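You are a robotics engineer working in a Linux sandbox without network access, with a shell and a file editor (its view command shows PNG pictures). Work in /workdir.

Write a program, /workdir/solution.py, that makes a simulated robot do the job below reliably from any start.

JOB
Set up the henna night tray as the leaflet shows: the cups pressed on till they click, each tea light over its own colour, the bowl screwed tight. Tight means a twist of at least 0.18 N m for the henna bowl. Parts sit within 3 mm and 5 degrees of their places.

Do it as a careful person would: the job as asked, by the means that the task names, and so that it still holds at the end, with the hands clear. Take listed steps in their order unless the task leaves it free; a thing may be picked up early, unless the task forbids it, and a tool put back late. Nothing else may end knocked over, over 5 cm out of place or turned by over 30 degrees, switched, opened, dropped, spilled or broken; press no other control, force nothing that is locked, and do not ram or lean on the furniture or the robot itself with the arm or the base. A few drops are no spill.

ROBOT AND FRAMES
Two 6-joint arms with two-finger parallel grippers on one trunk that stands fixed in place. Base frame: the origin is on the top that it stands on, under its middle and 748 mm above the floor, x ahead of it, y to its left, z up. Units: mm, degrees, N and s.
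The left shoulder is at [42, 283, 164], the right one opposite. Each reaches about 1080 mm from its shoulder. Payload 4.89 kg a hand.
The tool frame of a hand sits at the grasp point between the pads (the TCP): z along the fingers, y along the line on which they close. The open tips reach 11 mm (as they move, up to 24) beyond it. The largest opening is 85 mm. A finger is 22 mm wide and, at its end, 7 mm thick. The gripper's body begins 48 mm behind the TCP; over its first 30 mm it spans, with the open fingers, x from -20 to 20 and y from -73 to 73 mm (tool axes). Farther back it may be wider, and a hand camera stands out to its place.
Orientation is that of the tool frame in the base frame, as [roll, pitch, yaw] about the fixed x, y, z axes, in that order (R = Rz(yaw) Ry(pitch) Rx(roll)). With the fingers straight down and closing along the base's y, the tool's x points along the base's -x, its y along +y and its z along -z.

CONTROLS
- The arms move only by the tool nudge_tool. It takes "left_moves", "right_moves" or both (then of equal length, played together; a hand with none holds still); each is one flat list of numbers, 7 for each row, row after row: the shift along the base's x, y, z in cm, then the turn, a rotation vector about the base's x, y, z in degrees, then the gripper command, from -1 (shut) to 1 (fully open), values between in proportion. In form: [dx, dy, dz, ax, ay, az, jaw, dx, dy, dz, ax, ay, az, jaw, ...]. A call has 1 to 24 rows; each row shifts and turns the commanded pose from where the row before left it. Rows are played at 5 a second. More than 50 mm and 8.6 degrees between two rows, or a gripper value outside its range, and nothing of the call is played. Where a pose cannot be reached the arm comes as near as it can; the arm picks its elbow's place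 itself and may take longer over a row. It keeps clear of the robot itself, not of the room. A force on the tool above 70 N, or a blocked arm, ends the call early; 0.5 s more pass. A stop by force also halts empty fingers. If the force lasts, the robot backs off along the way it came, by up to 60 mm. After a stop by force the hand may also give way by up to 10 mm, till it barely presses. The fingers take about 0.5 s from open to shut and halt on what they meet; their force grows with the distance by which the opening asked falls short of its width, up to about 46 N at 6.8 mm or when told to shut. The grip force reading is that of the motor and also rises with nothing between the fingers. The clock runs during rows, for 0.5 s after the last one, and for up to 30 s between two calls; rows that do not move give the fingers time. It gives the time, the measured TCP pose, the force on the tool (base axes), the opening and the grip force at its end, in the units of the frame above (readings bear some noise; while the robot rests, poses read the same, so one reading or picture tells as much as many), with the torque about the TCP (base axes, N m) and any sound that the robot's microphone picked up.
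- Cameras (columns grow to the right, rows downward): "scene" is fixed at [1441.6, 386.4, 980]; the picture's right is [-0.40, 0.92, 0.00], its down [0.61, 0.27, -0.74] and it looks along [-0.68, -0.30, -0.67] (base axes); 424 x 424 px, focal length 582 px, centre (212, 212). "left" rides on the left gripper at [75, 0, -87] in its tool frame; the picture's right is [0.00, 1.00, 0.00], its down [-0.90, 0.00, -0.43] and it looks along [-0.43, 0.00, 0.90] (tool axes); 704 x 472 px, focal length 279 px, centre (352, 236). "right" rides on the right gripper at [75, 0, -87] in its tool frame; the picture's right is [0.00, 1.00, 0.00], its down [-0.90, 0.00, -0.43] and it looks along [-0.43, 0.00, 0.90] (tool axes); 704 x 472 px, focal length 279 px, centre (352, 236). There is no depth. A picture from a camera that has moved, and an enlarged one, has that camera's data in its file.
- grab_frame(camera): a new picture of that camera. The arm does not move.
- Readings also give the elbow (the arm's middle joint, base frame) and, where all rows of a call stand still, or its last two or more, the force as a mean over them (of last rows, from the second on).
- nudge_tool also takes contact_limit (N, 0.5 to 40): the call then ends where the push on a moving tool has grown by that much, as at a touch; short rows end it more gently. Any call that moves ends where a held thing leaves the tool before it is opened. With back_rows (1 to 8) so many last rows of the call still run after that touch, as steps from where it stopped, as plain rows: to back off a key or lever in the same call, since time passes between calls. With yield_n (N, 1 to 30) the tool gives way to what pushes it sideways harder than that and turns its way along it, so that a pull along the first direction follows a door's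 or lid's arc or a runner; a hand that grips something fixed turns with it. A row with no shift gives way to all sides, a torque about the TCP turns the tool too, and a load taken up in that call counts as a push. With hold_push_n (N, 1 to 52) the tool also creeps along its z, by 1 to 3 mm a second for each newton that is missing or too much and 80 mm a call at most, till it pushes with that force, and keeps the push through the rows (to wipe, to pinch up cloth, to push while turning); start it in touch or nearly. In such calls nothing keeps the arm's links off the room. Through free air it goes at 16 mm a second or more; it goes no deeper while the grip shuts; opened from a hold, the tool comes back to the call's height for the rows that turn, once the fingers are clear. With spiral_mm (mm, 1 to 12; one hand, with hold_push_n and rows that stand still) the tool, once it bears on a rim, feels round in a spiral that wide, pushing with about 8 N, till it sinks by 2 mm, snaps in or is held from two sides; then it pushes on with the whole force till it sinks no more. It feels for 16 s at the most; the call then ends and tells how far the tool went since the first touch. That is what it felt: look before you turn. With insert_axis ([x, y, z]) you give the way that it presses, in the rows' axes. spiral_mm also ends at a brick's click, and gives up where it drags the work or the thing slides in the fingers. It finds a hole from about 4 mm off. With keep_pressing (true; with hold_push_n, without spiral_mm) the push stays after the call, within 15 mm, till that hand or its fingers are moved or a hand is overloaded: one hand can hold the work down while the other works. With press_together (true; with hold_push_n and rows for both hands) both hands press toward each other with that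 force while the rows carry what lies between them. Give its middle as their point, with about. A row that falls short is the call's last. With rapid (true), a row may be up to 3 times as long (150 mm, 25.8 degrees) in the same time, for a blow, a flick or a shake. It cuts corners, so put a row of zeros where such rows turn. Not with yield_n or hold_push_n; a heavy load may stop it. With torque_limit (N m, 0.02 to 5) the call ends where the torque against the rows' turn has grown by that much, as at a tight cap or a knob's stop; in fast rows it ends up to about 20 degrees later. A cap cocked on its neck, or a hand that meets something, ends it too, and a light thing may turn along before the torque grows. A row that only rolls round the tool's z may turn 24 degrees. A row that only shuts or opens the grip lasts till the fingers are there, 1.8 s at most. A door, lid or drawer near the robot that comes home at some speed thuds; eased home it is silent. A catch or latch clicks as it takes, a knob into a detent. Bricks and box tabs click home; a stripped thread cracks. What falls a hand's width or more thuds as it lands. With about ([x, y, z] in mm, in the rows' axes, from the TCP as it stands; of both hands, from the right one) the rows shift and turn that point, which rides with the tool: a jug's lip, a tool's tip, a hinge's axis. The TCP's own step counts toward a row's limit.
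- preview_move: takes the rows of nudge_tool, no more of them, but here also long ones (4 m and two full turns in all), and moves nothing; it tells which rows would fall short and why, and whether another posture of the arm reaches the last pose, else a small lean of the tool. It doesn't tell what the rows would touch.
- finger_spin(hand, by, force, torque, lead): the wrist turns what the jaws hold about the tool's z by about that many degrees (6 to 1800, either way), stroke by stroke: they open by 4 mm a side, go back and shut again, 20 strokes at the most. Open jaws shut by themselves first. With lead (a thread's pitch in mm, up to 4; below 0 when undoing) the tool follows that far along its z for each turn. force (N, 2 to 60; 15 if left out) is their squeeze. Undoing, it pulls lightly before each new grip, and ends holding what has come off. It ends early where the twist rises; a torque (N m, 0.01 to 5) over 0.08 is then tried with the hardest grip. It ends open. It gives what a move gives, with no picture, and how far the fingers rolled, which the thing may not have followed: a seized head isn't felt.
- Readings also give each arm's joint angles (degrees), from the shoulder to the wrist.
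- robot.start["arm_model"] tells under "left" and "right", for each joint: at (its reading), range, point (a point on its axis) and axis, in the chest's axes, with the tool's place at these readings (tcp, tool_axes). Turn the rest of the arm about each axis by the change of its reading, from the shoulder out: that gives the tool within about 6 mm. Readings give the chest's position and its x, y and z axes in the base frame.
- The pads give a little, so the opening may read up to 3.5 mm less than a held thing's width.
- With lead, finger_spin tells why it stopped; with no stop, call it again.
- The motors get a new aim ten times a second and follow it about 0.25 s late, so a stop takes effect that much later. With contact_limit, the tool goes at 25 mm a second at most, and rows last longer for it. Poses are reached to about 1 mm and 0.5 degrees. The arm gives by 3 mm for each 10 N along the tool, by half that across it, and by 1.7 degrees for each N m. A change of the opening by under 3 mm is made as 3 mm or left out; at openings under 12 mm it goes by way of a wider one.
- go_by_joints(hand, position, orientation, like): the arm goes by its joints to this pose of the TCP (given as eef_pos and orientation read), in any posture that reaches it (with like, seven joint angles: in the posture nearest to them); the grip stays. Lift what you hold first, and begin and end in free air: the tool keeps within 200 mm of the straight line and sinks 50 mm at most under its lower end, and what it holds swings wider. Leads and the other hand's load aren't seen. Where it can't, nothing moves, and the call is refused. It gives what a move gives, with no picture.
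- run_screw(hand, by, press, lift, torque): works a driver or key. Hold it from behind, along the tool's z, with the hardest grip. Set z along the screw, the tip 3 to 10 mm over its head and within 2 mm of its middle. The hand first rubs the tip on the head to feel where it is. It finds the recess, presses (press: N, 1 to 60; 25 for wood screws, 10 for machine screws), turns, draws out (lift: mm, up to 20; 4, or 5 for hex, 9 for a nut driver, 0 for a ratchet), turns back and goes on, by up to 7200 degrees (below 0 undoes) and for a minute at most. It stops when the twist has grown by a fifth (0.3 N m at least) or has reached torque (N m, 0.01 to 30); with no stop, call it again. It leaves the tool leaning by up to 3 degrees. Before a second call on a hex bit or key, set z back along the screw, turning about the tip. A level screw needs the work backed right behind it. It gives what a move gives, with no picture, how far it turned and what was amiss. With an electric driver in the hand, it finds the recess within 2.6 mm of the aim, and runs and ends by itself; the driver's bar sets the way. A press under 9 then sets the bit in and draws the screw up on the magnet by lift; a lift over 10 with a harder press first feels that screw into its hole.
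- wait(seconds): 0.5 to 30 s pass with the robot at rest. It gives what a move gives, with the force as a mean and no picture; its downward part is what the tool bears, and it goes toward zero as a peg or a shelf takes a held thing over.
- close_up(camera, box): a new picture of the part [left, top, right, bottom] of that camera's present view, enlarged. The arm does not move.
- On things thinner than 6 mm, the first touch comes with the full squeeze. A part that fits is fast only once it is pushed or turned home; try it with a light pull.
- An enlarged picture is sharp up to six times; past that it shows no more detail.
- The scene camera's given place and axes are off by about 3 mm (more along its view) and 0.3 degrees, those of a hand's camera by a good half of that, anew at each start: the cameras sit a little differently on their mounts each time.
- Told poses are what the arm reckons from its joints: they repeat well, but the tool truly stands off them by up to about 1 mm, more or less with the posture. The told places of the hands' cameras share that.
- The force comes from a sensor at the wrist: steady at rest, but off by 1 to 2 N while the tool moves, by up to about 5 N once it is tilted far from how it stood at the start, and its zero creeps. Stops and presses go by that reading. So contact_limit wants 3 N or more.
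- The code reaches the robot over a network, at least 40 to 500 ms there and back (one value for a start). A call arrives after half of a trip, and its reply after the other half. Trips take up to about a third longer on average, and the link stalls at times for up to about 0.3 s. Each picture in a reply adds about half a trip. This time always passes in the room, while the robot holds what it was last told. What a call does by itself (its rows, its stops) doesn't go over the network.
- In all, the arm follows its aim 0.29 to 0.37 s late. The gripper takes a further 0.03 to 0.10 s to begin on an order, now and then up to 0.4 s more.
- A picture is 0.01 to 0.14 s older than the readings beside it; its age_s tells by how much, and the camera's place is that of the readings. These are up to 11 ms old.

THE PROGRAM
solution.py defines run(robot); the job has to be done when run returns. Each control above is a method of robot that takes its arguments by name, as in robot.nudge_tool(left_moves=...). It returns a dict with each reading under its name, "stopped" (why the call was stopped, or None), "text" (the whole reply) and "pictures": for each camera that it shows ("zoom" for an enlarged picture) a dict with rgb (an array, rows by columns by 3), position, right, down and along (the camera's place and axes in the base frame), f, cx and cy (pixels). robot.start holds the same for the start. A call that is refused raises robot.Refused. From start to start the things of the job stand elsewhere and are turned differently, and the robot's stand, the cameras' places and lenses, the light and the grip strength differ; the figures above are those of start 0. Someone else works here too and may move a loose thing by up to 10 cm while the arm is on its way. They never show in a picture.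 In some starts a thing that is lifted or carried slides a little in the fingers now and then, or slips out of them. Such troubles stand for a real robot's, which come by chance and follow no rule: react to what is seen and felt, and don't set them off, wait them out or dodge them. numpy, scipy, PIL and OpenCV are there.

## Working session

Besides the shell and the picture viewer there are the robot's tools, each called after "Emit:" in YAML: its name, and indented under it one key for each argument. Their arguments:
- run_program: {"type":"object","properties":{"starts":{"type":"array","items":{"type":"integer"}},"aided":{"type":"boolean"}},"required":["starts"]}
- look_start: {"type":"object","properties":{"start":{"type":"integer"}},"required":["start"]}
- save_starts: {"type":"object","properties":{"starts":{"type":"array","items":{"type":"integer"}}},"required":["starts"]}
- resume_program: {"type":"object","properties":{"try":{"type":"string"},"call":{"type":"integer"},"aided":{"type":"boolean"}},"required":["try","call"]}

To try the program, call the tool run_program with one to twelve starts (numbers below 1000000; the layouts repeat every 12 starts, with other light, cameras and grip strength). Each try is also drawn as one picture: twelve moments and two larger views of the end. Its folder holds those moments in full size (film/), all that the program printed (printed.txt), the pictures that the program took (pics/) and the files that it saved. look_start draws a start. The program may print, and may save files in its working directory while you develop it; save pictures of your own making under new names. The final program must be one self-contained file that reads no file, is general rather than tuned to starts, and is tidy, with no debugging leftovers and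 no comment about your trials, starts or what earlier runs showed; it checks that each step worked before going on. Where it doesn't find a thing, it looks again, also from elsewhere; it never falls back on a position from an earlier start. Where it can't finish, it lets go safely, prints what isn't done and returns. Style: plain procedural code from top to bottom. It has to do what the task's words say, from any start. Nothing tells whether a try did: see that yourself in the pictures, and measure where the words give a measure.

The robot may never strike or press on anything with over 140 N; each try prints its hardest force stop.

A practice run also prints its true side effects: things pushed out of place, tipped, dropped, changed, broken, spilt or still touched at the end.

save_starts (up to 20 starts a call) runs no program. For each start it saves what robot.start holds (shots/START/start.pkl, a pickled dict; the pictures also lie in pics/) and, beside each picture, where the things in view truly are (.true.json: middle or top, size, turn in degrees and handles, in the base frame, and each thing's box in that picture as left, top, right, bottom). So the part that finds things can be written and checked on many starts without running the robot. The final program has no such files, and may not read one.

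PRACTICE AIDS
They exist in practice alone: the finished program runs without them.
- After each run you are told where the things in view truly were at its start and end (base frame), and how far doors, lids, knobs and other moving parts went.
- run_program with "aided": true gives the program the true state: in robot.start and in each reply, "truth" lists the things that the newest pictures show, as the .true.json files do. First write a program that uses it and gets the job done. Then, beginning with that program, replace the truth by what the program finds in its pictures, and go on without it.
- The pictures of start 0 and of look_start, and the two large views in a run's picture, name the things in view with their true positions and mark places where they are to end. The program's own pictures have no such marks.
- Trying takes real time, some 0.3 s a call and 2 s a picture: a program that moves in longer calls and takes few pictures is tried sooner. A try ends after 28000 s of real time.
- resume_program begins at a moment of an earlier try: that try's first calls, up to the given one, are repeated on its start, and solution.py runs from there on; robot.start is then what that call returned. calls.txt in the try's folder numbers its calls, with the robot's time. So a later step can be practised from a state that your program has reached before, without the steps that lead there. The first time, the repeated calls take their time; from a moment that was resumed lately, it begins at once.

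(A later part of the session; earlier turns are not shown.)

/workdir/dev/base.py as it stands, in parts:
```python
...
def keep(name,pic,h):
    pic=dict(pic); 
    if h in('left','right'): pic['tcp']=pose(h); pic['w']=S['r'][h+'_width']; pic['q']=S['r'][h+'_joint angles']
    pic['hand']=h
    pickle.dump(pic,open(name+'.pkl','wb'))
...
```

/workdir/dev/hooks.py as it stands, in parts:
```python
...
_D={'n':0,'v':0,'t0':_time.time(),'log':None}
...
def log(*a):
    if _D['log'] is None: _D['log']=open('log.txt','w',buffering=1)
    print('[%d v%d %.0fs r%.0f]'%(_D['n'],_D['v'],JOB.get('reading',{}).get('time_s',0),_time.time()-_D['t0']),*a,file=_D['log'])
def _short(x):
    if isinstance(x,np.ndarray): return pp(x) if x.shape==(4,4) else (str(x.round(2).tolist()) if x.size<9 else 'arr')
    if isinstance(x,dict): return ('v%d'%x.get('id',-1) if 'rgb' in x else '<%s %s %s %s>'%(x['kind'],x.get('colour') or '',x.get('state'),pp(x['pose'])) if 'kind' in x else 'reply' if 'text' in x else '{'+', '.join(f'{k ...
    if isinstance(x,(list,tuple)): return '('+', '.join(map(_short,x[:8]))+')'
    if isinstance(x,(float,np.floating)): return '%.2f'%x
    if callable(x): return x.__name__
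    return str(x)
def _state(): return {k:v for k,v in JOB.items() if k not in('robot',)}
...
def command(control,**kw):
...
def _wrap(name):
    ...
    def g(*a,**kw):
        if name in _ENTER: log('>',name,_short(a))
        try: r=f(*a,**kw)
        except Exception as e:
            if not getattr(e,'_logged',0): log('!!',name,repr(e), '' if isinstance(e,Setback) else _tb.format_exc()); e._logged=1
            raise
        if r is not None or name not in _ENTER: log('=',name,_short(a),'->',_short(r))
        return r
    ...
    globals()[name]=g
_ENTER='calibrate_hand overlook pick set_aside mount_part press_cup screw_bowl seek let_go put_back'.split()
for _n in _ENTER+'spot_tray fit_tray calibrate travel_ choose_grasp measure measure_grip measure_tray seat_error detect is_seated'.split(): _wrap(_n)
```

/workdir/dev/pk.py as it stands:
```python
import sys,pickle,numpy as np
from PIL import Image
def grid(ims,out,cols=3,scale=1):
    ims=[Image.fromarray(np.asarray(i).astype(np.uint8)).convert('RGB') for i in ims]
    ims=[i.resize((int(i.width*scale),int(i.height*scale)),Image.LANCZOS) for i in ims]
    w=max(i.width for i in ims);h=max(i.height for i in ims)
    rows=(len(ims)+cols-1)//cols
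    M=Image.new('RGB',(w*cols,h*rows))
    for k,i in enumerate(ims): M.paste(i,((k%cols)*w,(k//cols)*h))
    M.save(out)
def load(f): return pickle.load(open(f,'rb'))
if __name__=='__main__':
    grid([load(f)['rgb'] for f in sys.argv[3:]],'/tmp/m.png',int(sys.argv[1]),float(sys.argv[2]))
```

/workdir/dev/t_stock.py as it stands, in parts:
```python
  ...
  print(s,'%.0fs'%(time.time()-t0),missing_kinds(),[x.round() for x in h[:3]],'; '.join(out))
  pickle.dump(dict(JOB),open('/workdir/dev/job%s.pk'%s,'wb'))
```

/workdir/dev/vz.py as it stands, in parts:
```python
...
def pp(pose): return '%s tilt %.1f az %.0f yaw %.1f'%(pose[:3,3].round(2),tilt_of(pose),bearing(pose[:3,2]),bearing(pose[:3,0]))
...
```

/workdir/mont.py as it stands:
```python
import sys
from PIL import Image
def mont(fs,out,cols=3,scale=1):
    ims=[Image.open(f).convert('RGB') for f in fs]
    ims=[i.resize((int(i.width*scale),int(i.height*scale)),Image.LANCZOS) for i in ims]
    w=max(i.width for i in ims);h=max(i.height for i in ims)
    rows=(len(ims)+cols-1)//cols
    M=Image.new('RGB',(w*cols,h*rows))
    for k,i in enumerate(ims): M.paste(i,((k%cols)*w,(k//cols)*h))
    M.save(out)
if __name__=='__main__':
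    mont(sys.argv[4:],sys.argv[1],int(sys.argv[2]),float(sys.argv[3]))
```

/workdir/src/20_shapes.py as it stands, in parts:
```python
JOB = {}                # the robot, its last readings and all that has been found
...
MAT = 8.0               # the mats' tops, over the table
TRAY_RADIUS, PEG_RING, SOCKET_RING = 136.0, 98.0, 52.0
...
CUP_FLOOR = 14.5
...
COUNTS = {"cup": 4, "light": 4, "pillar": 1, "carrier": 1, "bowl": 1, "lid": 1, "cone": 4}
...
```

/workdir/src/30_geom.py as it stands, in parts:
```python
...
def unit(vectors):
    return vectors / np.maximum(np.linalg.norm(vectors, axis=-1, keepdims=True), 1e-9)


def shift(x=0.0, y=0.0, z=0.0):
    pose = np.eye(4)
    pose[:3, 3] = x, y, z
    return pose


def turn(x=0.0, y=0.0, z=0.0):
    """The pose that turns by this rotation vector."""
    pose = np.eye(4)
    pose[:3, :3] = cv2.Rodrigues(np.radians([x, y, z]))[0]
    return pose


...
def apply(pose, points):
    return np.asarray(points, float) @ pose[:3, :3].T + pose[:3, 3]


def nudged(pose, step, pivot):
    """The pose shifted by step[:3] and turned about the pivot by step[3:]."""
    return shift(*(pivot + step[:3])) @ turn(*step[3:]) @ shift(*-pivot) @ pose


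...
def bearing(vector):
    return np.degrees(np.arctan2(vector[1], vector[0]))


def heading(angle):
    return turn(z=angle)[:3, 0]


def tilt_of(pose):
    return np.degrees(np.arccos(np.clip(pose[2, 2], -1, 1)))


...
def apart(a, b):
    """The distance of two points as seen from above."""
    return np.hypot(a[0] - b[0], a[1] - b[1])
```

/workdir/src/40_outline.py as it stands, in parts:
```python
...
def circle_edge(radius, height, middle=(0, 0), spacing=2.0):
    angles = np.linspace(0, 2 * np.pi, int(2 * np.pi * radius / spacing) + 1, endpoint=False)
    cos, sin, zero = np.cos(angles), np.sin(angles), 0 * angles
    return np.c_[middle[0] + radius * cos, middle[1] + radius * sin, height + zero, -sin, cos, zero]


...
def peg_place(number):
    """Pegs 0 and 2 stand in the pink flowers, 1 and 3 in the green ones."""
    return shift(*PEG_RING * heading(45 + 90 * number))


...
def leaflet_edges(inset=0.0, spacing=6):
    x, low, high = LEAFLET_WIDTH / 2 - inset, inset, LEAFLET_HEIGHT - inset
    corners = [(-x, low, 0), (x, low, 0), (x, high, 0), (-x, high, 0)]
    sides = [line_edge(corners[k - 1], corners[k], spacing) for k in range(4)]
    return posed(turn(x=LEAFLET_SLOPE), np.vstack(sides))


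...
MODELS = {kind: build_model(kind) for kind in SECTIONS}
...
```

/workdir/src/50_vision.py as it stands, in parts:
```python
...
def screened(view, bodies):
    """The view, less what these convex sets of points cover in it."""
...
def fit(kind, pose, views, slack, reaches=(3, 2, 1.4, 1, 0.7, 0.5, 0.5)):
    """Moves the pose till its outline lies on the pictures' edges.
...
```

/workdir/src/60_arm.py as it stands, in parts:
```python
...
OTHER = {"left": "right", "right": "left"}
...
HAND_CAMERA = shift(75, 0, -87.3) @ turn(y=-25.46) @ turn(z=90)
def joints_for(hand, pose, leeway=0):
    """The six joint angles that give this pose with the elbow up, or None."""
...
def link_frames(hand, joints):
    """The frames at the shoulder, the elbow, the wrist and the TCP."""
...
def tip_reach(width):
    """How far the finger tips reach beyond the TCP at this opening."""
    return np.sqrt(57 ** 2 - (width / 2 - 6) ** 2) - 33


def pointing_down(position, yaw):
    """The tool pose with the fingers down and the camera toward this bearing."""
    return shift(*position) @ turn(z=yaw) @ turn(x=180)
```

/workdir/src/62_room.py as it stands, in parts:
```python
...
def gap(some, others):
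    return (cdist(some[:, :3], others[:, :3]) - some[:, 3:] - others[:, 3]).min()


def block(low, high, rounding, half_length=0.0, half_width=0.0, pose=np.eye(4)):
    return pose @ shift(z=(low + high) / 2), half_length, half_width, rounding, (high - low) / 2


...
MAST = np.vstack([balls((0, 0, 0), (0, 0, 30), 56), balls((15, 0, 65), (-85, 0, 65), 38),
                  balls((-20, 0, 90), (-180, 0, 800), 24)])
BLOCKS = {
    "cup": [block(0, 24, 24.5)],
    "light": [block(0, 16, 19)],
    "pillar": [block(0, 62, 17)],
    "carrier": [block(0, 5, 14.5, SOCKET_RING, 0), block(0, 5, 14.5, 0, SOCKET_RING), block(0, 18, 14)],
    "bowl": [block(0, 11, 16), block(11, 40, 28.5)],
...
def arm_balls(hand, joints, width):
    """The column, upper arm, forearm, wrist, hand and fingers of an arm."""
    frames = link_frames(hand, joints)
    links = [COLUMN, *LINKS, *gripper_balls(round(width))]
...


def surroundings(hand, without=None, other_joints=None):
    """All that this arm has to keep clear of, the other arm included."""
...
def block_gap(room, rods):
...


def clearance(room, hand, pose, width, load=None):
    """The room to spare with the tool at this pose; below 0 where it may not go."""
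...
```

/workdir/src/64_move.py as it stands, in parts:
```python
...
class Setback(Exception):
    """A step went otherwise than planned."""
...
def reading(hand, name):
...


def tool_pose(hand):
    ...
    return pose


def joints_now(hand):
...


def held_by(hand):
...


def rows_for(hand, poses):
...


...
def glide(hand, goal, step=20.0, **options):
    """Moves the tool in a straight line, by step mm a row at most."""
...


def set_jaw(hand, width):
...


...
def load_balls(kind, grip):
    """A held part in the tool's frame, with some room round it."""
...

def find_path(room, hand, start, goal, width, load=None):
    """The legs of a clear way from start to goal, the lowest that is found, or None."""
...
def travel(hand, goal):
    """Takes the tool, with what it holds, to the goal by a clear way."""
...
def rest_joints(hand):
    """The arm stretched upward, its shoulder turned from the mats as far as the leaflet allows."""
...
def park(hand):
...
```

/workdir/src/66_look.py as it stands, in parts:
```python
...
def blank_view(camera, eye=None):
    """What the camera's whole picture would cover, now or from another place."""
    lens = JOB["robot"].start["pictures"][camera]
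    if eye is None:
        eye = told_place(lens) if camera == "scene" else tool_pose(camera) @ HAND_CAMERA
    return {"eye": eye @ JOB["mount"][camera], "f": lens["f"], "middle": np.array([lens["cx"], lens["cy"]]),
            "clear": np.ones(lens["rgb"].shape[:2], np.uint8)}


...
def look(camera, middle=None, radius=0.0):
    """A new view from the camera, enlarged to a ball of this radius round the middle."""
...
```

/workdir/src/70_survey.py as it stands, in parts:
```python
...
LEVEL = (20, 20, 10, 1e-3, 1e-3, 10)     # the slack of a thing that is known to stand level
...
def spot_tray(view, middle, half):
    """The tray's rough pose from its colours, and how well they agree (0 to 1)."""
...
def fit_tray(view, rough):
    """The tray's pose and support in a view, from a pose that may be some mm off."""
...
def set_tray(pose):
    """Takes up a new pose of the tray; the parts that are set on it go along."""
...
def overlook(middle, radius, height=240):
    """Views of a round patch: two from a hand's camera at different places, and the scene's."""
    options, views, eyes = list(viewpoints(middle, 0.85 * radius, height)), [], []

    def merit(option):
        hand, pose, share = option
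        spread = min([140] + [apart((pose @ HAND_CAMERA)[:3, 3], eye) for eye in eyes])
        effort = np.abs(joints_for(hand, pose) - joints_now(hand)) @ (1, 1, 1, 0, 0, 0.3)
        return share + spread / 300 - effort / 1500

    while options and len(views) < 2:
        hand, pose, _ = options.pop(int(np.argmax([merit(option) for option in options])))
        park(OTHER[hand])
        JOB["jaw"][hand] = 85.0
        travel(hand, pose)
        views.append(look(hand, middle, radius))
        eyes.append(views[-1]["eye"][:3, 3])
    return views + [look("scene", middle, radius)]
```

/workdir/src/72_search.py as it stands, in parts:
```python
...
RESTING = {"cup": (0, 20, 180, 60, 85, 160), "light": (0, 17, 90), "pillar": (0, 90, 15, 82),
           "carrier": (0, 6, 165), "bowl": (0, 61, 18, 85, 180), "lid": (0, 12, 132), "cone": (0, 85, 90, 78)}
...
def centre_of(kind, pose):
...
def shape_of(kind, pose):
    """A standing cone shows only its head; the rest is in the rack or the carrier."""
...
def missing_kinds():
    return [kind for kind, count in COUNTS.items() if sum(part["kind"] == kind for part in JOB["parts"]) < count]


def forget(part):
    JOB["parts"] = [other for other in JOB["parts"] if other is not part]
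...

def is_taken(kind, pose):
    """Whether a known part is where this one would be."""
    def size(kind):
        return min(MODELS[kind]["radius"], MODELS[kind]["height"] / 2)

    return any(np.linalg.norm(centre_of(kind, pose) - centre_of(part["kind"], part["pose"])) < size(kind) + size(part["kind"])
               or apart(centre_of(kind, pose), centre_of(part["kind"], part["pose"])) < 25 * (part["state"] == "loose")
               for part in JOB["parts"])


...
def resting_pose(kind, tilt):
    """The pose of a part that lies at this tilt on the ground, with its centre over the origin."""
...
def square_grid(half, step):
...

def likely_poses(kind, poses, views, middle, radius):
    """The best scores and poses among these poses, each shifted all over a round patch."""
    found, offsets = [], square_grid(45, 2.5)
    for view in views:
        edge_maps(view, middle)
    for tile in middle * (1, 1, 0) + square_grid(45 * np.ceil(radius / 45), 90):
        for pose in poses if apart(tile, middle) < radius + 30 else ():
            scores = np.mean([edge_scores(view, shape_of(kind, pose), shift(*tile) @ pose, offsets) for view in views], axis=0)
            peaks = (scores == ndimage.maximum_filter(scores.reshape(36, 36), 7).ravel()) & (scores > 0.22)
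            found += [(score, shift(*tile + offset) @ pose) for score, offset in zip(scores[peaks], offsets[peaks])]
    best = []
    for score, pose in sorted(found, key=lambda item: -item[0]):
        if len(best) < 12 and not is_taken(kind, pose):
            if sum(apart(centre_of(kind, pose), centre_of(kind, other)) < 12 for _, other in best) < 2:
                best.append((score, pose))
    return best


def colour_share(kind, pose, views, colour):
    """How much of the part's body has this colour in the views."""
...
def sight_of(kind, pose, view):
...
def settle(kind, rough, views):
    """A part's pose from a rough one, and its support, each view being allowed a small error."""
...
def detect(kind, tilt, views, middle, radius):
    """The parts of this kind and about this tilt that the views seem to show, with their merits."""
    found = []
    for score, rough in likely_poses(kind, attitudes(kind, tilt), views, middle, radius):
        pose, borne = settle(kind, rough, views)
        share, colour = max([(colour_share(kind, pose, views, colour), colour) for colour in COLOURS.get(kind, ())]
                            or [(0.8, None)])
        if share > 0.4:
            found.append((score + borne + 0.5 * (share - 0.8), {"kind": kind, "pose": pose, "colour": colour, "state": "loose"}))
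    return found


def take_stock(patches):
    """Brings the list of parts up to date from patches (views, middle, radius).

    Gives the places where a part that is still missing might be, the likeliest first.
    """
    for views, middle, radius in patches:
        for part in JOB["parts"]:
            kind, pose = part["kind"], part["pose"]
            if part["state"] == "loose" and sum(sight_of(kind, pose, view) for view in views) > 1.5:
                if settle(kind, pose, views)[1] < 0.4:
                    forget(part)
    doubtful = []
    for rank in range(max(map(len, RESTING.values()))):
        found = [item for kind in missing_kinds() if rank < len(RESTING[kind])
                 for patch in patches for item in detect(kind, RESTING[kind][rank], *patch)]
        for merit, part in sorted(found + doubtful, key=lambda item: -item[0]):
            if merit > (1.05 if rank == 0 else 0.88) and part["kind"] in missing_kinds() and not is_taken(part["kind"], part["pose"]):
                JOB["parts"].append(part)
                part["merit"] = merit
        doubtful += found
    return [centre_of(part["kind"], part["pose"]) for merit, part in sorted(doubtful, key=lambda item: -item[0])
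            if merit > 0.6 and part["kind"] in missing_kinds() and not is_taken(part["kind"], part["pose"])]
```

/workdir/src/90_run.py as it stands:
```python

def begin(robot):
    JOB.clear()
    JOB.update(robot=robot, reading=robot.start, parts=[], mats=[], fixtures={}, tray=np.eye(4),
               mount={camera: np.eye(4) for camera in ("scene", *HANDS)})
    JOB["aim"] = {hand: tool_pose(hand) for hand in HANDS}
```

View /tmp/m.png

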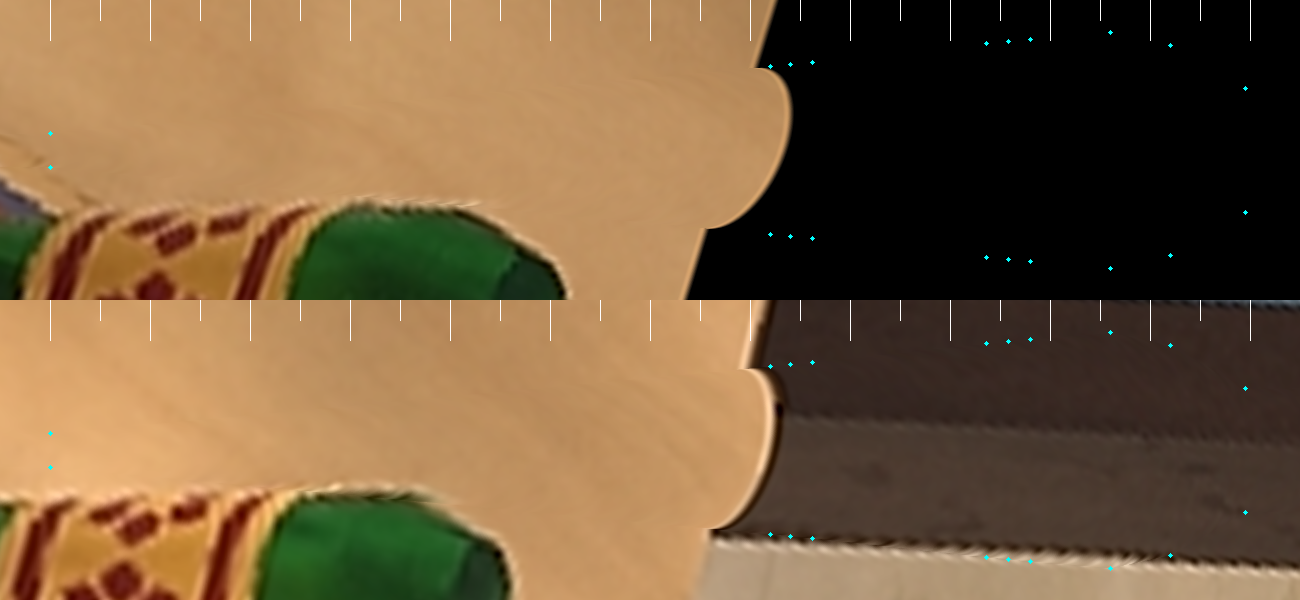

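```bash
cd /workdir && python3 - <<'E'
p='/workdir/src/72_search.py'
s=open(p).read()
s=s.replace("""        if share > 0.4:
            found.append((score + borne + 0.5 * (share - 0.8), {"kind": kind, "pose": pose, "colour": colour, "state": "loose"}))
""","""        merit = score + borne + 0.5 * (share - 0.8)
        if sum(sight_of(kind, pose, view) for view in views) < 1.3:
            merit = min(merit, 0.8 + merit / 20)
        if share > 0.4:
            found.append((merit, {"kind": kind, "pose": pose, "colour": colour, "state": "loose"}))
""")
s=s.replace("(1.05 if rank == 0 else 0.88)","(1.0 if rank == 0 else 0.92)")
s+='''

def mark_rack():
    """Takes the rack to run under the standing cones."""
    feet = np.array([apply(part["pose"], (0, 0, 90)) for part in JOB["parts"]
                     if shape_of(part["kind"], part["pose"]) == "cone head" and part["state"] == "loose"])
    if len(feet) == COUNTS["cone"]:
        along = np.linalg.svd(feet - feet.mean(axis=0))[2][0]
        pose = shift(*feet.mean(axis=0)[:2], JOB["table"]) @ turn(z=bearing(along))
        JOB["fixtures"]["rack"] = block(0, MAT + 58, 0, 104, 15, pose)


def seek(kind, hints=()):
    """Looks at one place after another till no part of this kind is missing."""
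    tray, visited, hints = JOB["tray"][:3, 3], [], list(hints)
    anchors = [JOB["last seen"]] if "last seen" in JOB else [mat[0][:3, 3] for mat in JOB["mats"]] or [tray]
    places = [anchor + reach * heading(angle) for reach, step in ((0, 360), (210, 60), (390, 30))
              for anchor in anchors for angle in range(0, 360, step)]
    while kind in missing_kinds() and len(visited) < 24 and (hints or places):
        hinted = bool(hints)
        middle = np.r_[(hints or places).pop(0)[:2], JOB["table"] + 20]
        if apart(middle, tray) < 620 and all(apart(middle, place) > 40 or hinted > close for place, close in visited):
            visited.append((middle, hinted))
            radius = 90 if hinted else 170
            found = take_stock([(overlook(middle, radius, 180), middle, radius)])
            hints += [] if hinted else found[:1]


def survey():
    """Finds all parts, on and round the mats."""
    middles = [mat[0][:3, 3] for mat in JOB["mats"]]
    lowest = min(JOB["aim"].values(), key=lambda pose: pose[2, 3])
    patches = [(overlook(middle, 230), middle, 260) for middle in sorted(middles, key=lambda m: apart(m, lowest[:3, 3]))]
    hints = take_stock(patches)[:3]
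    for kind in missing_kinds():
        seek(kind, hints)
    mark_rack()
'''
open(p,'w').write(s)
p='/workdir/src/70_survey.py'
s=open(p).read()
s=s.replace("""    return views + [look("scene", middle, radius)]
""","""    drawings = apply(JOB["leaflet"], leaflet_edges(25, 200)[:, :3])
    return [screened(view, [drawings]) for view in views + [look("scene", middle, radius)]]
""").replace("leaflet_edges(25, 200)","leaflet_edges(25)")
open(p,'w').write(s)
E
cat > src/80_handle.py <<'E'


# ---------------------------------------------------------------- picking up and putting down

# For each kind: its width where it is held, the height of the hold, how far the finger
# tips go past that, and the opening that is asked for.
HOLDS = {"cup": (48.5, 19, 6, 0), "light": (37.5, 11.5, 3.5, 35), "pillar": (34, 60, 9, 0),
         "carrier": (28, 12, 5.5, 0), "bowl": (55, 31, 7, 0), "lid": (15, 28, 4.5, 0), "cone": (23, 103, 8, 19.5)}
PLAY = 18               # by this much the open fingers are wider than the part


def grip_for(kind, yaw, lean=0):
    """A part's pose in the tool's frame, when the tool leans from its axis about the line of closing."""
    width, height, depth, _ = HOLDS[kind]
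    return np.linalg.inv(pointing_down((0, 0, height), yaw) @ turn(y=lean) @ shift(z=depth - tip_reach(width)))


def spare_room(room, hand, kind, pose, grip, rises=(0, 45)):
    """The least clearance of the hand at a part with this pose, shut and open, and above it."""
    tool, width = pose @ np.linalg.inv(grip), HOLDS[kind][0]
    spare = clearance(room, hand, tool, width)
    if spare < 0:
        return spare
    return min(spare, *(clearance(room, hand, shift(z=rise) @ tool, width + PLAY) for rise in rises))


def rooms_round(part):
    return {hand: surroundings(hand, part, rest_joints(OTHER[hand])) for hand in HANDS}


def strain(hand, tool):
    """A measure of how awkward this pose is for the arm."""
    pan, _, bend, _, _, roll = joints_for(hand, tool)
    return abs(bend - 100) / 30 + abs(pan - 20) / 90 + (roll / 170) ** 4 + abs(roll - joints_now(hand)[5]) / 400


def best_seat(room, hand, kind, place, grip):
    """The best turn of a place about its axis for a part in this grip: (cost, turned place)."""
    options = [(np.inf, place)]
    for yaw in range(0, 360, 90 if kind == "carrier" else 15):
        pose = JOB["tray"] @ place @ turn(z=yaw)
        spare = spare_room(room, hand, kind, pose @ shift(z=4), grip, (0, ENTRY[kind] + 30))
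        if spare > 0:
            tool = pose @ np.linalg.inv(grip)
            outward = unit((tool @ HAND_CAMERA - pose)[:2, 3]) @ unit((pose - JOB["tray"])[:2, 3])
            sight = {"cone": 8 * (1 - outward), "cup": outward ** 2, "light": outward ** 2}.get(kind, 0)
            options.append((strain(hand, tool) + 4 / (1 + spare) + sight, place @ turn(z=yaw)))
    return min(options, key=lambda option: option[0])


def grasps_for(part):
    """The hands and grips with which a part can be taken, the best first, each with its lean."""
    kind, rooms = part["kind"], rooms_round(part)
    rises = (0, 45, 130) if shape_of(kind, part["pose"]) == "cone head" else (0, 45)
    for lean in (0, 12, 24, 36, 48, 60, 75, 90, 105, 120, 135):
        options = []
        for hand, yaw, side in itertools.product(HANDS, range(0, 360, 15), (1, -1) if lean else (1,)):
            grip = grip_for(kind, yaw, side * lean)
            spare = spare_room(rooms[hand], hand, kind, part["pose"], grip, rises)
            if spare > 0:
                tool = part["pose"] @ np.linalg.inv(grip)
                options.append((strain(hand, tool) + 8 / (1 + spare) + 5 * abs(tool[2, 1]) - tool[2, 0], hand, grip))
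        for _, hand, grip in sorted(options, key=lambda option: option[0]):
            yield hand, grip, lean


def free_spots(part):
    """Spots on the mats with room for this part, the nearest first."""
    room = surroundings("left", part)
    reach = {"carrier": 67, "cone": 60}.get(part["kind"], MODELS[part["kind"]]["radius"])
    spots = [apply(pose, spot + (0, 0, MAT / 2)) for pose, half_length, half_width, _, _ in JOB["mats"]
             for spot in square_grid(150, 12) if abs(spot[0]) < half_length - 35 and abs(spot[1]) < half_width - 35]
    probe = np.vstack([circle_edge(radius, 12, spacing=10)[:, :3] for radius in np.arange(reach + 6, 0, -14)])
    spots = [spot for spot in spots if block_gap(room, np.c_[spot + probe, np.full(len(probe), 11)]) > 0]
    return sorted(spots, key=lambda spot: apart(spot, part["pose"][:3, 3]))


def interim_pose(part, hand, grip):
    """Where a part in this grip can be put down so that it is easier to take, or None."""
    kind, rooms = part["kind"], rooms_round(part)
    spots = free_spots(part)
    for tilt in (0, *(tilt for tilt in RESTING[kind] if 30 < tilt < tilt_of(part["pose"]) - 30)):
        for spot in spots[::1 + len(spots) // 60]:
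            poses = [shift(*spot) @ turn(z=yaw) @ resting_pose(kind, tilt) for yaw in range(0, 360, 30)]
            spin = bearing(grip[1, :2]) + 90
            options = [(spare_room(rooms[hand], hand, kind, pose, grip), pose)
                       for pose in (pose @ turn(z=spin + half) for pose in poses for half in ((0, 180) if tilt else (0,)))]
            options = [(strain(hand, pose @ np.linalg.inv(grip)) + 4 / (1 + spare), pose) for spare, pose in options if spare > 0]
            if options and (tilt or any(spare_room(rooms[other], other, kind, shift(z=4) @ pose, grip_for(kind, 0)) > 7
                                        for other in HANDS for pose in poses)):
                return min(options, key=lambda option: option[0])[1]
    return None


def choose_grasp(part, place):
    """A hand and a grip for the part, and a pose to put it down at first if that grip won't do."""
    tried = set()
    for hand, grip, lean in grasps_for(part):
        room = rooms_round(part)[hand]
        if (lean == 0 or part["kind"] == "cone") and best_seat(room, hand, part["kind"], place, grip)[0] < np.inf:
            return hand, grip, None
        if (hand, round(grip[0, 2], 2)) not in tried:
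            tried.add((hand, round(grip[0, 2], 2)))
            interim = interim_pose(part, hand, grip)
            if interim is not None:
                return hand, grip, interim
    raise Setback(f"the {part['kind']} cannot be taken where it lies")


def measure(part, hand):
    """Finds a loose part's pose anew from close by; gives how far that lies from the old one."""
    kind, before = part["kind"], part["pose"]
    shape = shape_of(kind, before)
    hold = apply(before, (0, 0, HOLDS[kind][1]))
    view = look(hand, hold, {"carrier": 75, "cone": 90}.get(shape, 48))
    rough = [before] + [pose for _, pose in likely_poses(kind, [shift(-hold[0], -hold[1]) @ before], [view], hold, 45, part)[:3]]
    pose, borne = max((settle(kind, pose, [view]) for pose in rough if apart(pose[:3, 3], before[:3, 3]) < 22), key=lambda result: result[1])
    pose, borne = fit(shape, pose, [view], (2, 2, 1, 1, 1, 3), (1, 0.7, 0.5, 0.5))
    JOB["borne"] = borne
    if borne < 0.45 or part["colour"] and colour_share(kind, pose, [view], part["colour"]) < 0.2:
        forget(part)
        raise Setback(f"the {kind} is no longer where it was")
    part["pose"] = pose
    return np.linalg.norm(apply(pose, (0, 0, HOLDS[kind][1])) - hold)


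def feel_to(hand, goal, force=5.0, step=5.0):
    """Moves the tool gently toward the goal; tells whether it touched something on the way."""
    stopped = glide(hand, goal, step, contact_limit=force)["stopped"]
    check_hold(hand)
    return bool(stopped)


def check_hold(hand):
    part = held_by(hand)
    if part and not -3.4 < reading(hand, "width") - HOLDS[part["kind"]][0] < 4 or part and reading(hand, "finger_force") < 8:
        part["pose"] = tool_pose(hand) @ part["grip"]
        forget(part)
        raise Setback(f"the {part['kind']} is not in the fingers")


def pick(part, hand, grip):
    """Takes a part up, looking at it from above and again with the fingers round it."""
    kind = part["kind"]
    park(OTHER[hand])
    JOB["jaw"][hand] = HOLDS[kind][0] + PLAY
    for _ in range(3):
        travel(hand, shift(z=45) @ part["pose"] @ np.linalg.inv(grip))
        if measure(part, hand) < 4:
            break
    for _ in range(3):
        if feel_to(hand, part["pose"] @ np.linalg.inv(grip)):
            raise Setback(f"the fingers met something on their way to the {kind}")
        if measure(part, hand) < 1.2:
            break
    part.update(state="held", hand=hand, grip=np.linalg.inv(tool_pose(hand)) @ part["pose"])
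    set_jaw(hand, HOLDS[kind][3])
    check_hold(hand)
    glide(hand, shift(z=72 if shape_of(kind, part["pose"]) == "cone head" else 14) @ JOB["aim"][hand], 12)
    check_hold(hand)


def let_go(hand, state, rise=40):
    """Opens the fingers and lifts them off the part."""
    part = held_by(hand)
    part.update(state=state, pose=tool_pose(hand) @ part["grip"])
    set_jaw(hand, HOLDS[part["kind"]][0] + PLAY)
    glide(hand, shift(z=rise) @ JOB["aim"][hand], 12)


def measure_grip(part, view):
    """Finds anew how a held part sits in the fingers."""
    kind, tool = part["kind"], tool_pose(part["hand"])
    pose, best = tool @ part["grip"], (None, 0.0)
    hold = apply(pose, (0, 0, HOLDS[kind][1]))
    for slide, sink, swing in sorted(itertools.product((0, 3, -3, 6, -6), (0, 3, -3, 6), (0, 5, -5, 12, -12)), key=np.linalg.norm):
        start = nudged(pose, np.r_[tool[:3, :3] @ (slide, 0, sink), swing * tool[:3, 1]], hold)
        best = max(best, fit(kind, start, [view], (2, 2, 2, 2, 2, 3), (2, 1.5, 1, 0.7, 0.5, 0.5)), key=lambda result: result[1])
        if best[1] > 0.7:
            break
    JOB["borne"] = best[1]
    if best[1] < 0.4:
        raise Setback(f"the {kind} is not seen well in the fingers")
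    part["grip"] = np.linalg.inv(tool) @ best[0]


def put_down(part, pose):
    """Sets a held part down on a mat."""
    hand = part["hand"]
    travel(hand, shift(z=25) @ pose @ np.linalg.inv(part["grip"]))
    if not feel_to(hand, shift(z=5) @ pose @ np.linalg.inv(part["grip"]), 4):
        feel_to(hand, shift(z=-6) @ pose @ np.linalg.inv(part["grip"]), 3, 1.5)
    let_go(hand, "loose")


def fetch(kind, colour, place):
    """Gets a part of this kind into a hand, in a grip in which it can go to its place."""
    for _ in range(4):
        parts = [part for part in JOB["parts"] if part["kind"] == kind and colour in (None, part["colour"]) and part["state"] != "set"]
        if not parts:
            raise Setback(f"no {kind} was found")
        goal = (JOB["tray"] @ place)[:3, 3]
        part = min(parts, key=lambda part: (part["state"] != "held", apart(part["pose"][:3, 3], goal)))
        if part["state"] == "held":
            return part
        hand, grip, interim = choose_grasp(part, place)
        pick(part, hand, grip)
        if interim is None:
            return part
        put_down(part, interim)
    raise Setback(f"no good grip on the {kind} was found")
E
cat > src/85_assemble.py <<'E'


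# ---------------------------------------------------------------- putting the parts together

# How far above its place each kind of part first meets what takes it.
ENTRY = {"cup": 8, "light": 10, "pillar": 89, "carrier": 27, "bowl": 9, "lid": 6, "cone": 67}


def bodies_of(kind, pose):
    """A part as convex sets of points, for what it hides."""
    bodies = []
    for middle, half_length, half_width, rounding, half_height in BLOCKS[kind]:
        corners = np.array(list(itertools.product(*((-half, half) for half in (half_length, half_width, half_height)))))
        bodies.append(apply(pose @ middle, (corners[:, None] + circle_edge(rounding + 1, 0, spacing=8)[:, :3]).reshape(-1, 3)))
    return bodies


def pose_now(part):
    return tool_pose(part["hand"]) @ part["grip"] if part["state"] == "held" else part["pose"]


def bare(view):
    """The view less all parts."""
    return screened(view, [body for part in JOB["parts"] for body in bodies_of(part["kind"], pose_now(part))])


def measure_tray(view):
    """Finds the tray's pose anew, in this view or, if it has been moved, in wider ones."""
    pose, borne = fit("tray", JOB["tray"], [bare(view)], LEVEL)
    JOB["borne"] = borne
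    for camera in (view["camera"], "scene"):
        if borne < 0.5:
            wide = bare(look(camera, JOB["tray"][:3, 3], 250))
            pose, borne = fit_tray(wide, spot_tray(wide, JOB["tray"][:3, 3], 280)[0])
    if borne < 0.5:
        raise Setback("the tray is not seen well")
    set_tray(pose)


def over(part, place, rise):
    """The tool pose that holds the part this far above its place."""
    return JOB["tray"] @ place @ shift(z=rise) @ np.linalg.inv(part["grip"])


def offset_from(place, pose):
    """Where a pose lies as seen from a place on the tray."""
    return (np.linalg.inv(JOB["tray"] @ place) @ pose)[:3, 3]


def line_up(part, place):
    """Brings a held part right over its place, by pictures that show both; gives the place as turned."""
    kind, hand = part["kind"], part["hand"]
    cost, place = best_seat(surroundings(hand), hand, kind, place, part["grip"])
    if cost == np.inf:
        raise Setback(f"the {kind} cannot be set in this grip")
    travel(hand, over(part, place, ENTRY[kind] + 14))
    for _ in range(4):
        check_hold(hand)
        middle = (centre_of(kind, pose_now(part)) + apply(JOB["tray"], place[:3, 3] * (1, 1, 0))) / 2
        view = look(hand, middle, 60 if kind in ("cup", "light") else 100)
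        measure_tray(view)
        measure_grip(part, view)
        miss = offset_from(place, pose_now(part))
        if np.hypot(*miss[:2]) < 4:
            glide(hand, over(part, place, ENTRY[kind] + 4), 5)
            return place
        travel(hand, over(part, place, ENTRY[kind] + 14))
    raise Setback(f"the {kind} does not come to rest over its place")


def lower(part, place, force=5.0):
    """Lowers a held part till it bears on something; gives how far it then is above its place."""
    if not feel_to(part["hand"], over(part, place, 3), force, 4):
        feel_to(part["hand"], over(part, place, -4), force, 1.5)
    return offset_from(place, pose_now(part))[2]


def feel_round(part, place, force, width):
    """Pushes a held part down while feeling for its hole; gives the reply."""
    hand = part["hand"]
    reply = command("nudge_tool", **rows_for(hand, [JOB["aim"][hand]] * 3), hold_push_n=force, spiral_mm=width, insert_axis=[0, 0, -1])
    JOB["aim"][hand] = tool_pose(hand)
    check_hold(hand)
    return reply


def check_seat(part, place):
    """Looks whether a part that was let go sits at its place."""
    kind, hand = part["kind"], part["hand"]
    middle = (centre_of(kind, JOB["tray"] @ place) + apply(JOB["tray"], place[:3, 3] * (1, 1, 0))) / 2
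    view = look(hand, middle, 60 if kind in ("cup", "light") else 100)
    measure_tray(view)
    pose, borne = fit(kind, JOB["tray"] @ place, [view], (2, 2, 2, 2, 2, 3))
    log('SEAT', kind, offset_from(place, pose), tilt_of(pose), borne)
    part["pose"] = pose


def set_part(part, place):
    kind, hand = part["kind"], part["hand"]
    place = line_up(part, place)
    left = lower(part, place)
    log('LOWER', offset_from(place, pose_now(part)))
    if kind == "cup":
        feel_round(part, place, 48, 2)
    elif kind == "bowl":
        command("finger_spin", hand=hand, by=1800, force=25, torque=0.25, lead=1)
        JOB["aim"][hand] = tool_pose(hand)
    elif left > 3:
        feel_round(part, place, 8, 2)
    log('FINAL', offset_from(place, pose_now(part)))
    let_go(hand, "set")
    check_seat(part, place)


def steps():
    """The leaflet's steps: kind, colour and place on the tray."""
    return ([("cup", None, peg_place(k)) for k in range(4)]
            + [("light", ("pink", "green")[k % 2], peg_place(k) @ shift(z=CUP_FLOOR)) for k in range(4)]
            + [("pillar", None, np.eye(4)), ("carrier", None, shift(z=62)),
               ("bowl", None, shift(z=80)), ("lid", None, shift(z=114.5))]
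            + [("cone", None, turn(z=90 * k) @ shift(SOCKET_RING, 0, 1)) for k in range(4)])
E
python3 - <<'E'
p='/workdir/src/72_search.py'
s=open(p).read()
s=s.replace("def is_taken(kind, pose):","def is_taken(kind, pose, without=None):").replace("""               for part in JOB["parts"])


def edge_maps""","""               for part in JOB["parts"] if part is not without)


def edge_maps""").replace("def likely_poses(kind, poses, views, middle, radius):","def likely_poses(kind, poses, views, middle, radius, without=None):").replace("and not is_taken(kind, pose):\n            if sum","and not is_taken(kind, pose, without):\n            if sum")
open(p,'w').write(s)
p='/workdir/dev/hooks.py'
s=open(p).read()
s=s.replace("log('=',name,_short(a),'->',_short(r))","log('=',name,_short(a),'->',_short(r),('borne %.2f'%JOB.pop('borne') if 'borne' in JOB else ''),pp(JOB['tray']) if name=='measure_tray' else pp(a[0]['grip']) if name=='measure_grip' else '')")
s=s.replace("_ENTER='calibrate_hand","_ENTER='put_down set_part line_up recover calibrate_hand").replace(" detect "," take_stock ")
s+='''
def checkpoint(name):
    _pk.dump((_state(),_D['n'],_D['v']),open('ck_%s.pk'%name,'wb')); log('CHECKPOINT',name,'call',_D['n'])
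def restore(robot,path):
    st,_D['n'],_D['v']=_pk.loads(path); JOB.update(st); JOB['robot']=robot
'''
open(p,'w').write(s)
p='/workdir/src/66_look.py'
s=open(p).read()
s=s.replace('lens = JOB["robot"].start["pictures"][camera]','lens = JOB["lenses"][camera]').replace('np.ones(lens["rgb"].shape[:2], np.uint8)','np.ones(lens["size"], np.uint8)')
open(p,'w').write(s)
p='/workdir/src/90_run.py'
s=open(p).read()
s+='''    JOB["lenses"] = {camera: {**picture, "rgb": None, "size": picture["rgb"].shape[:2]}
                     for camera, picture in robot.start["pictures"].items()}
'''
open(p,'w').write(s)
E
cat > dev/t_plan.py <<'E'
from vz import *
import time
def setj(h,j):
    JOB['reading']=dict(JOB['reading']); JOB['reading'][h+'_joint angles']=list(np.insert(j,2,0)); JOB['aim'][h]=link_frames(h,j)[3]
def go(h,goal,w,load=None):
    t=time.time(); L=find_path(surroundings(h),h,JOB['aim'][h],goal,w,load)
    if L is None: out.append('NOPATH(%.0f)'%clearance(surroundings(h),h,goal,w,load))
    elif time.time()-t>3: out.append('slow%.0f'%(time.time()-t))
    elif load is not None and max(p[2,3] for l in L for p in l)>max(goal[2,3],JOB['aim'][h][2,3])+130: out.append('high%.0f'%max(p[2,3] for l in L for p in l))
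    setj(h,joints_for(h,goal,5))
for s in sys.argv[1:]:
    JOB.clear(); JOB.update(load('dev/job%s.pk'%s)); t0=time.time(); out=[]
    if s=='6': JOB['parts'][-1]['pose']=shift(311,420,JOB['table'])@turn(z=180)@resting_pose('bowl',61)
    if s=='5': JOB['parts'][-1]['pose']=shift(47,-235,JOB['table'])
    mark_rack()
    for kind,colour,place in steps():
      try:
        for k in range(3):
            goal=(JOB['tray']@place)[:3,3]
            part=min([p for p in JOB['parts'] if p['kind']==kind and colour in(None,p['colour']) and p['state']!='set'],key=lambda p:apart(p['pose'][:3,3],goal))
            h,grip,inter=choose_grasp(part,place); w=HOLDS[kind][0]; inv=np.linalg.inv(grip)
            out.append(kind[:2]+':'+h[0]+('' if inter is None and grip[2,2]<-.999 else '(%.0f>%s)'%(180-tilt_of(grip),None if inter is None else inter[:2,3].round())))
            go(OTHER[h],link_frames(OTHER[h],rest_joints(OTHER[h]))[3],85)
            go(h,shift(z=45)@part['pose']@inv,w+PLAY)
            setj(h,joints_for(h,shift(z=72 if kind=='cone' else 14)@part['pose']@inv)); part.update(state='held',hand=h,grip=grip)
            if inter is None: break
            go(h,shift(z=25)@inter@inv,w,load_balls(kind,grip)); part.update(state='loose',pose=inter); setj(h,joints_for(h,shift(z=40)@inter@inv))
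        c,pl=best_seat(surroundings(h),h,kind,place,grip)
        if c>5: out.append('cost%.1f'%c)
        go(h,over(part,pl,ENTRY[kind]+14),w,load_balls(kind,grip)); part.update(state='set',pose=JOB['tray']@pl); setj(h,joints_for(h,over(part,pl,40)))
      except Setback as e: out.append(repr(e))
    print(s,'%.0fs'%(time.time()-t0),*out)
E
cat > par <<'E'
#!/bin/bash
cd /workdir; (./py $1 0 1 14 4 5 6 > /tmp/a.txt 2>&1 &  ./py $1 7 8 21 10 11 15 > /tmp/b.txt 2>&1; wait); cat /tmp/a.txt /tmp/b.txt | cut -c1-400
E
chmod +x par; ./par dev/t_plan.py
```

```text
0 8s cu:l cu:l cu:l cu:l li:l li:l li:l li:l pi:r(12>[624. 262.]) pi:r high408 ca:r bo:r(12>[703. 189.]) bo:r li:l co:l co:r co:r(12>None) co:r(24>None)
1 6s cu:l cu:l cu:r cu:l li:r li:r li:r li:r pi:r(24>[482. 349.]) pi:r ca:r(12>[564. 297.]) ca:r Setback('the bowl cannot be taken where it lies') li:r co:l co:r co:r(12>None) co:r(24>None) cost16.7
14 6s cu:l cu:l cu:l cu:l(12>[ 594. -310.]) cu:l li:l li:r li:l li:l(12>[ 717. -163.]) li:l pi:r ca:r bo:r li:l co:r co:r co:r co:r
4 7s cu:l cu:l cu:l cu:l li:l li:l li:l li:l pi:r(12>[589. 292.]) pi:r high410 ca:r Setback('the bowl cannot be taken where it lies') li:l co:l co:r co:r(12>None) co:r(12>None)
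5 8s cu:l cu:l cu:l cu:l li:l li:l li:l li:l pi:l ca:l bo:r li:l co:l co:l co:l co:l
6 9s cu:l(0>[ 418. -173.]) cu:l(0>[ 418. -173.]) cu:l(0>[ 418. -173.]) costinf cu:l(0>[ 419. -185.]) cu:l(0>[ 419. -185.]) cu:l(0>[ 419. -185.]) costinf NOPATH(-4) cu:r cu:r li:r li:r li:r li:r pi:r(24>[447. 350.]) pi:r ca:r(24>[498. 293.]) ca:r bo:r(36>[484. 328.]) high400 bo:r li:r co:r co:r co:r co:r(12>None)
7 7s cu:r cu:l cu:l cu:l li:l li:l li:l li:l pi:r(12>[580. 302.]) pi:r high413 ca:r bo:r(12>[668. 238.]) bo:r high384 li:l co:r co:r co:r(12>None) co:r(12>None)
8 11s cu:l cu:l cu:l cu:l li:l li:l li:l li:l(24>[ 189. -340.]) li:l pi:r high412 ca:l bo:r high390 li:l co:l co:l co:r high465 co:r(12>None)
21 6s cu:r cu:l cu:l cu:l li:l li:l li:l li:l(12>[ 153. -279.]) li:l pi:l ca:l bo:r(12>[718. 193.]) bo:r high389 li:l co:l co:l co:l co:l
10 6s cu:l cu:l cu:l(12>[ 451. -338.]) cu:l cu:l li:l li:l Setback('the light cannot be taken where it lies') Setback('the light cannot be taken where it lies') pi:l ca:l bo:l li:l(12>[ 529. -260.]) li:l co:l co:l co:l co:l
11 10s cu:l cu:l cu:l(12>[ 585. -317.]) cu:l cu:l(12>[ 552. -336.]) cu:l li:l li:r li:l li:l(12>[ 706. -200.]) li:l pi:r ca:r bo:r li:r co:r co:r co:r co:l
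15 8s cu:l cu:l cu:l cu:r li:r li:l li:r li:r pi:l(12>[460. 357.]) pi:l ca:l bo:r(24>[590. 303.]) bo:l li:r co:r co:l co:l co:l
```

```bash
cd /workdir && cat >> dev/vz.py <<'E'
def why(room,hand,pose,width):
    j=joints_for(hand,pose)
    if j is None: return (-100,'ik')
    column,upper,fore,wrist,palm,fingers=arm_balls(hand,j,width); trunk=np.vstack([column,upper]); whole=np.vstack([upper,fore,wrist,palm,fingers])
    return min((round(float(v),1),k) for k,v in dict(wt=gap(wrist,trunk)-34,pt=gap(palm,trunk)-30,ft=gap(fingers,trunk)-20,pf=gap(palm,fore)-10,oth=gap(whole,room['other'])-30,mast=gap(whole,MAST)-8,up=block_gap(room,upper)-6,fore=block_gap(room,fore)-6,wr=block_gap(room,wrist)-6,palm=block_gap(room,palm)-6,fing=block_gap(room,fingers)-1).items())
E
cat > /tmp/t.py <<'E'
from vz import *
print([j['range'] for j in load('shots/1/start.pkl')['arm_model']['left']['joints']])
for s in '0 1 4 6 7 10 15 11'.split():
    JOB.clear(); JOB.update(load('dev/job%s.pk'%s)); out=[]
    for p in JOB['parts']:
        h='left' if p['kind'] in('pillar','carrier','bowl','cone') else 'right'
        R=rooms_round(p)[h]; b=max(why(R,h,p['pose']@np.linalg.inv(grip_for(p['kind'],y)),HOLDS[p['kind']][0]) for y in range(0,360,30))
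        if b[0]<0: out.append('%s%s'%(p['kind'],b))
    print(s,*out)
E
./py /tmp/t.py; python3 mont.py /tmp/m.png 3 1.2 shots/1/pics/000_scene.png shots/6/pics/000_scene.png shots/10/pics/000_scene.png
```

```text
Traceback (most recent call last):
  File "/tmp/t.py", line 2, in <module>
    print([j['range'] for j in load('shots/1/start.pkl')['arm_model']['left']['joints']])
                               ~~~~~~~~~~~~~~~~~~~~~~~~~~~~~~~~~~~~~~~~~~~~~~^^^^^^^^^^
KeyError: 'joints'
```

View /tmp/m.png

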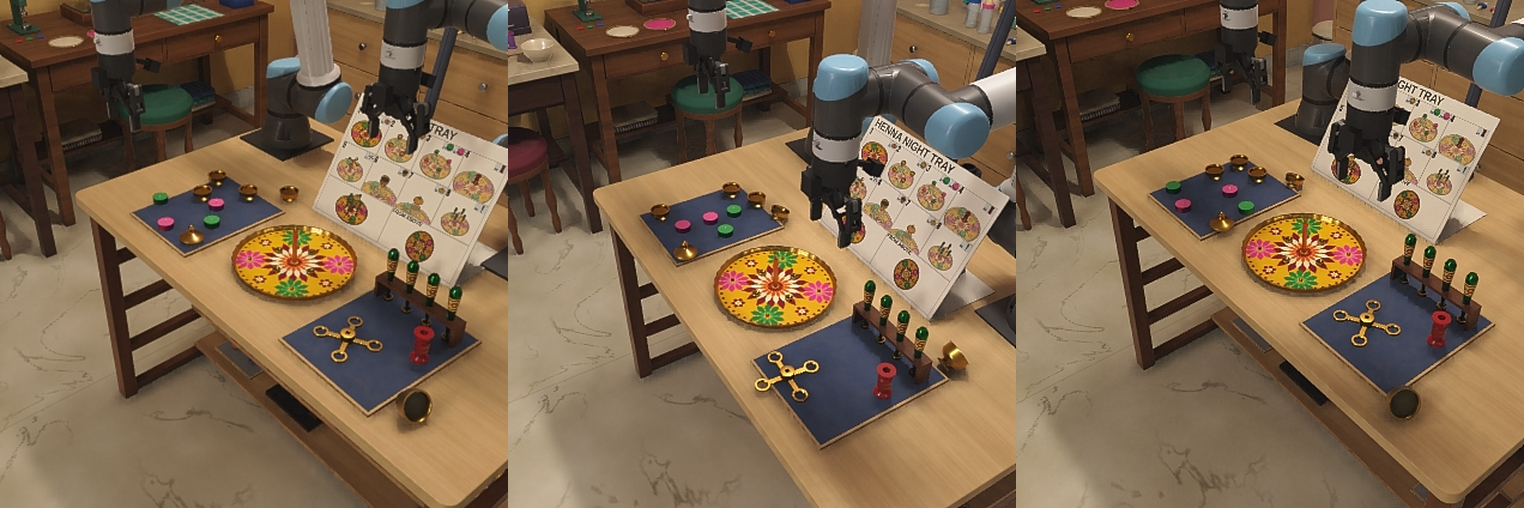

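```bash
cd /workdir && sed -i "2s/.*/print(load('shots\/1\/start.pkl')['arm_model']['left']['range'])/" /tmp/t.py && ./py /tmp/t.py; grep -E " \. " runs/008_start1/log.txt | cut -c1-100 | tail -13
```

```text
[[-170.0, 170.0], [-95.0, 112.0], [0.0, 0.0], [2.0, 164.0], [-66.0, 273.0], [-170.0, 170.0], [-175.0, 175.0]]
0 light(-100, 'ik') pillar(-20.9, 'up') carrier(-11.9, 'up') cup(-100, 'ik') bowl(-40.1, 'up') cup(-21.0, 'wt') cone(-20.0, 'up') cone(-12.6, 'up') cone(-2.0, 'up')
1 pillar(-48.3, 'up') carrier(-29.4, 'up') cone(-1.7, 'up') cone(-19.4, 'up') bowl(-65.5, 'up') cone(-38.9, 'up')
4 light(-9.8, 'wt') light(-100, 'ik') light(-0.9, 'wt') pillar(-17.7, 'up') carrier(-4.8, 'up') cup(-100, 'ik') cup(-8.4, 'wt') cone(-15.9, 'up') cone(-7.7, 'up') bowl(-52.0, 'up')
6 pillar(-53.7, 'up') carrier(-42.6, 'up') cone(-17.7, 'up') cone(-1.4, 'up') cone(-37.8, 'up') bowl(-48.0, 'fore')
7 light(-22.5, 'wt') light(-100, 'ik') carrier(-40.8, 'up') pillar(-44.2, 'up') bowl(-52.7, 'up') cup(-15.5, 'wt') cone(-44.6, 'up') cup(-100, 'ik') cone(-35.8, 'up') cone(-24.5, 'up') cone(-10.3, 'up')
10 light(-20.6, 'up') light(-29.5, 'up') light(-30.2, 'up') light(-7.6, 'up') cup(-11.7, 'up') cup(-29.1, 'up') cup(-27.6, 'up') lid(-19.6, 'up') cup(-15.6, 'wr')
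15 pillar(-4.6, 'up') bowl(-16.0, 'up')
11 light(-7.2, 'up') light(-29.1, 'up') light(-3.7, 'up') cup(-15.3, 'up') cup(-6.3, 'up') cup(-20.1, 'up') bowl(-100, 'ik') cup(-45.5, 'wr')
[15 v7 42s r64]    . nudge_ r 24  [164.7, -240.0, 707.5] [180.0, 0.0, -160.6] F [0.5, 0.2, -0.5] Mz 
[18 v9 52s r78]    . nudge_ l 23  [444.2, 39.8, 156.9] [179.9, 0.0, 43.1] F [0.4, 0.1, 0.5] Mz 0.0 w
[20 v10 56s r82]    . nudge_ l 13  [468.4, 96.9, 155.5] [-173.1, 20.8, 109.2] F [1.1, -0.1, -0.8] Mz
[22 v11 60s r85]    . nudge_ l 14  [486.4, -6.3, 144.6] [158.5, -4.5, 168.8] F [-1.4, 0.3, 0.5] Mz -
[24 v12 64s r90]    . nudge_ l 13  [478.0, 77.5, 157.4] [179.7, -0.2, -127.0] F [0.4, -0.1, 0.1] Mz 
[26 v13 69s r94]    . nudge_ l 11  [518.0, 257.1, 236.3] [-179.6, 0.0, 180.0] F [0.4, -0.7, 0.0] Mz 
[28 v14 74s r98]    . nudge_ l 19  [170.1, 242.2, 708.6] [-180.0, 0.3, 161.8] F [0.1, 0.1, -0.6] Mz 
[29 v14 79s r101]    . nudge_ r 24  [523.2, 244.8, 255.7] [179.9, 0.5, -3.1] F [0.1, -0.3, -0.4] Mz 
[30 v14 81s r102]    . nudge_ r 4  [518.1, 257.0, 237.0] [-180.0, -0.1, -0.1] F [0.0, 0.3, 0.4] Mz -
[33 v16 88s r107]    . nudge_ r 24  [232.8, -185.0, 654.2] [178.2, -0.9, -140.8] F [0.2, -0.2, -0.6]
[34 v16 90s r108]    . nudge_ r 4  [159.9, -236.1, 709.4] [179.7, 0.0, -158.3] F [1.0, 0.3, -0.9] Mz
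[35 v16 96s r111]    . nudge_ l 23  [486.7, -233.4, 237.1] [-179.9, -0.1, 119.9] F [0.4, 0.0, 0.6] M
[37 v17 101s r114]    . nudge_ l 23  [486.4, -233.5, 237.3] [-179.8, 0.0, -30.1] F [0.0, 0.0, 0.3] M
```

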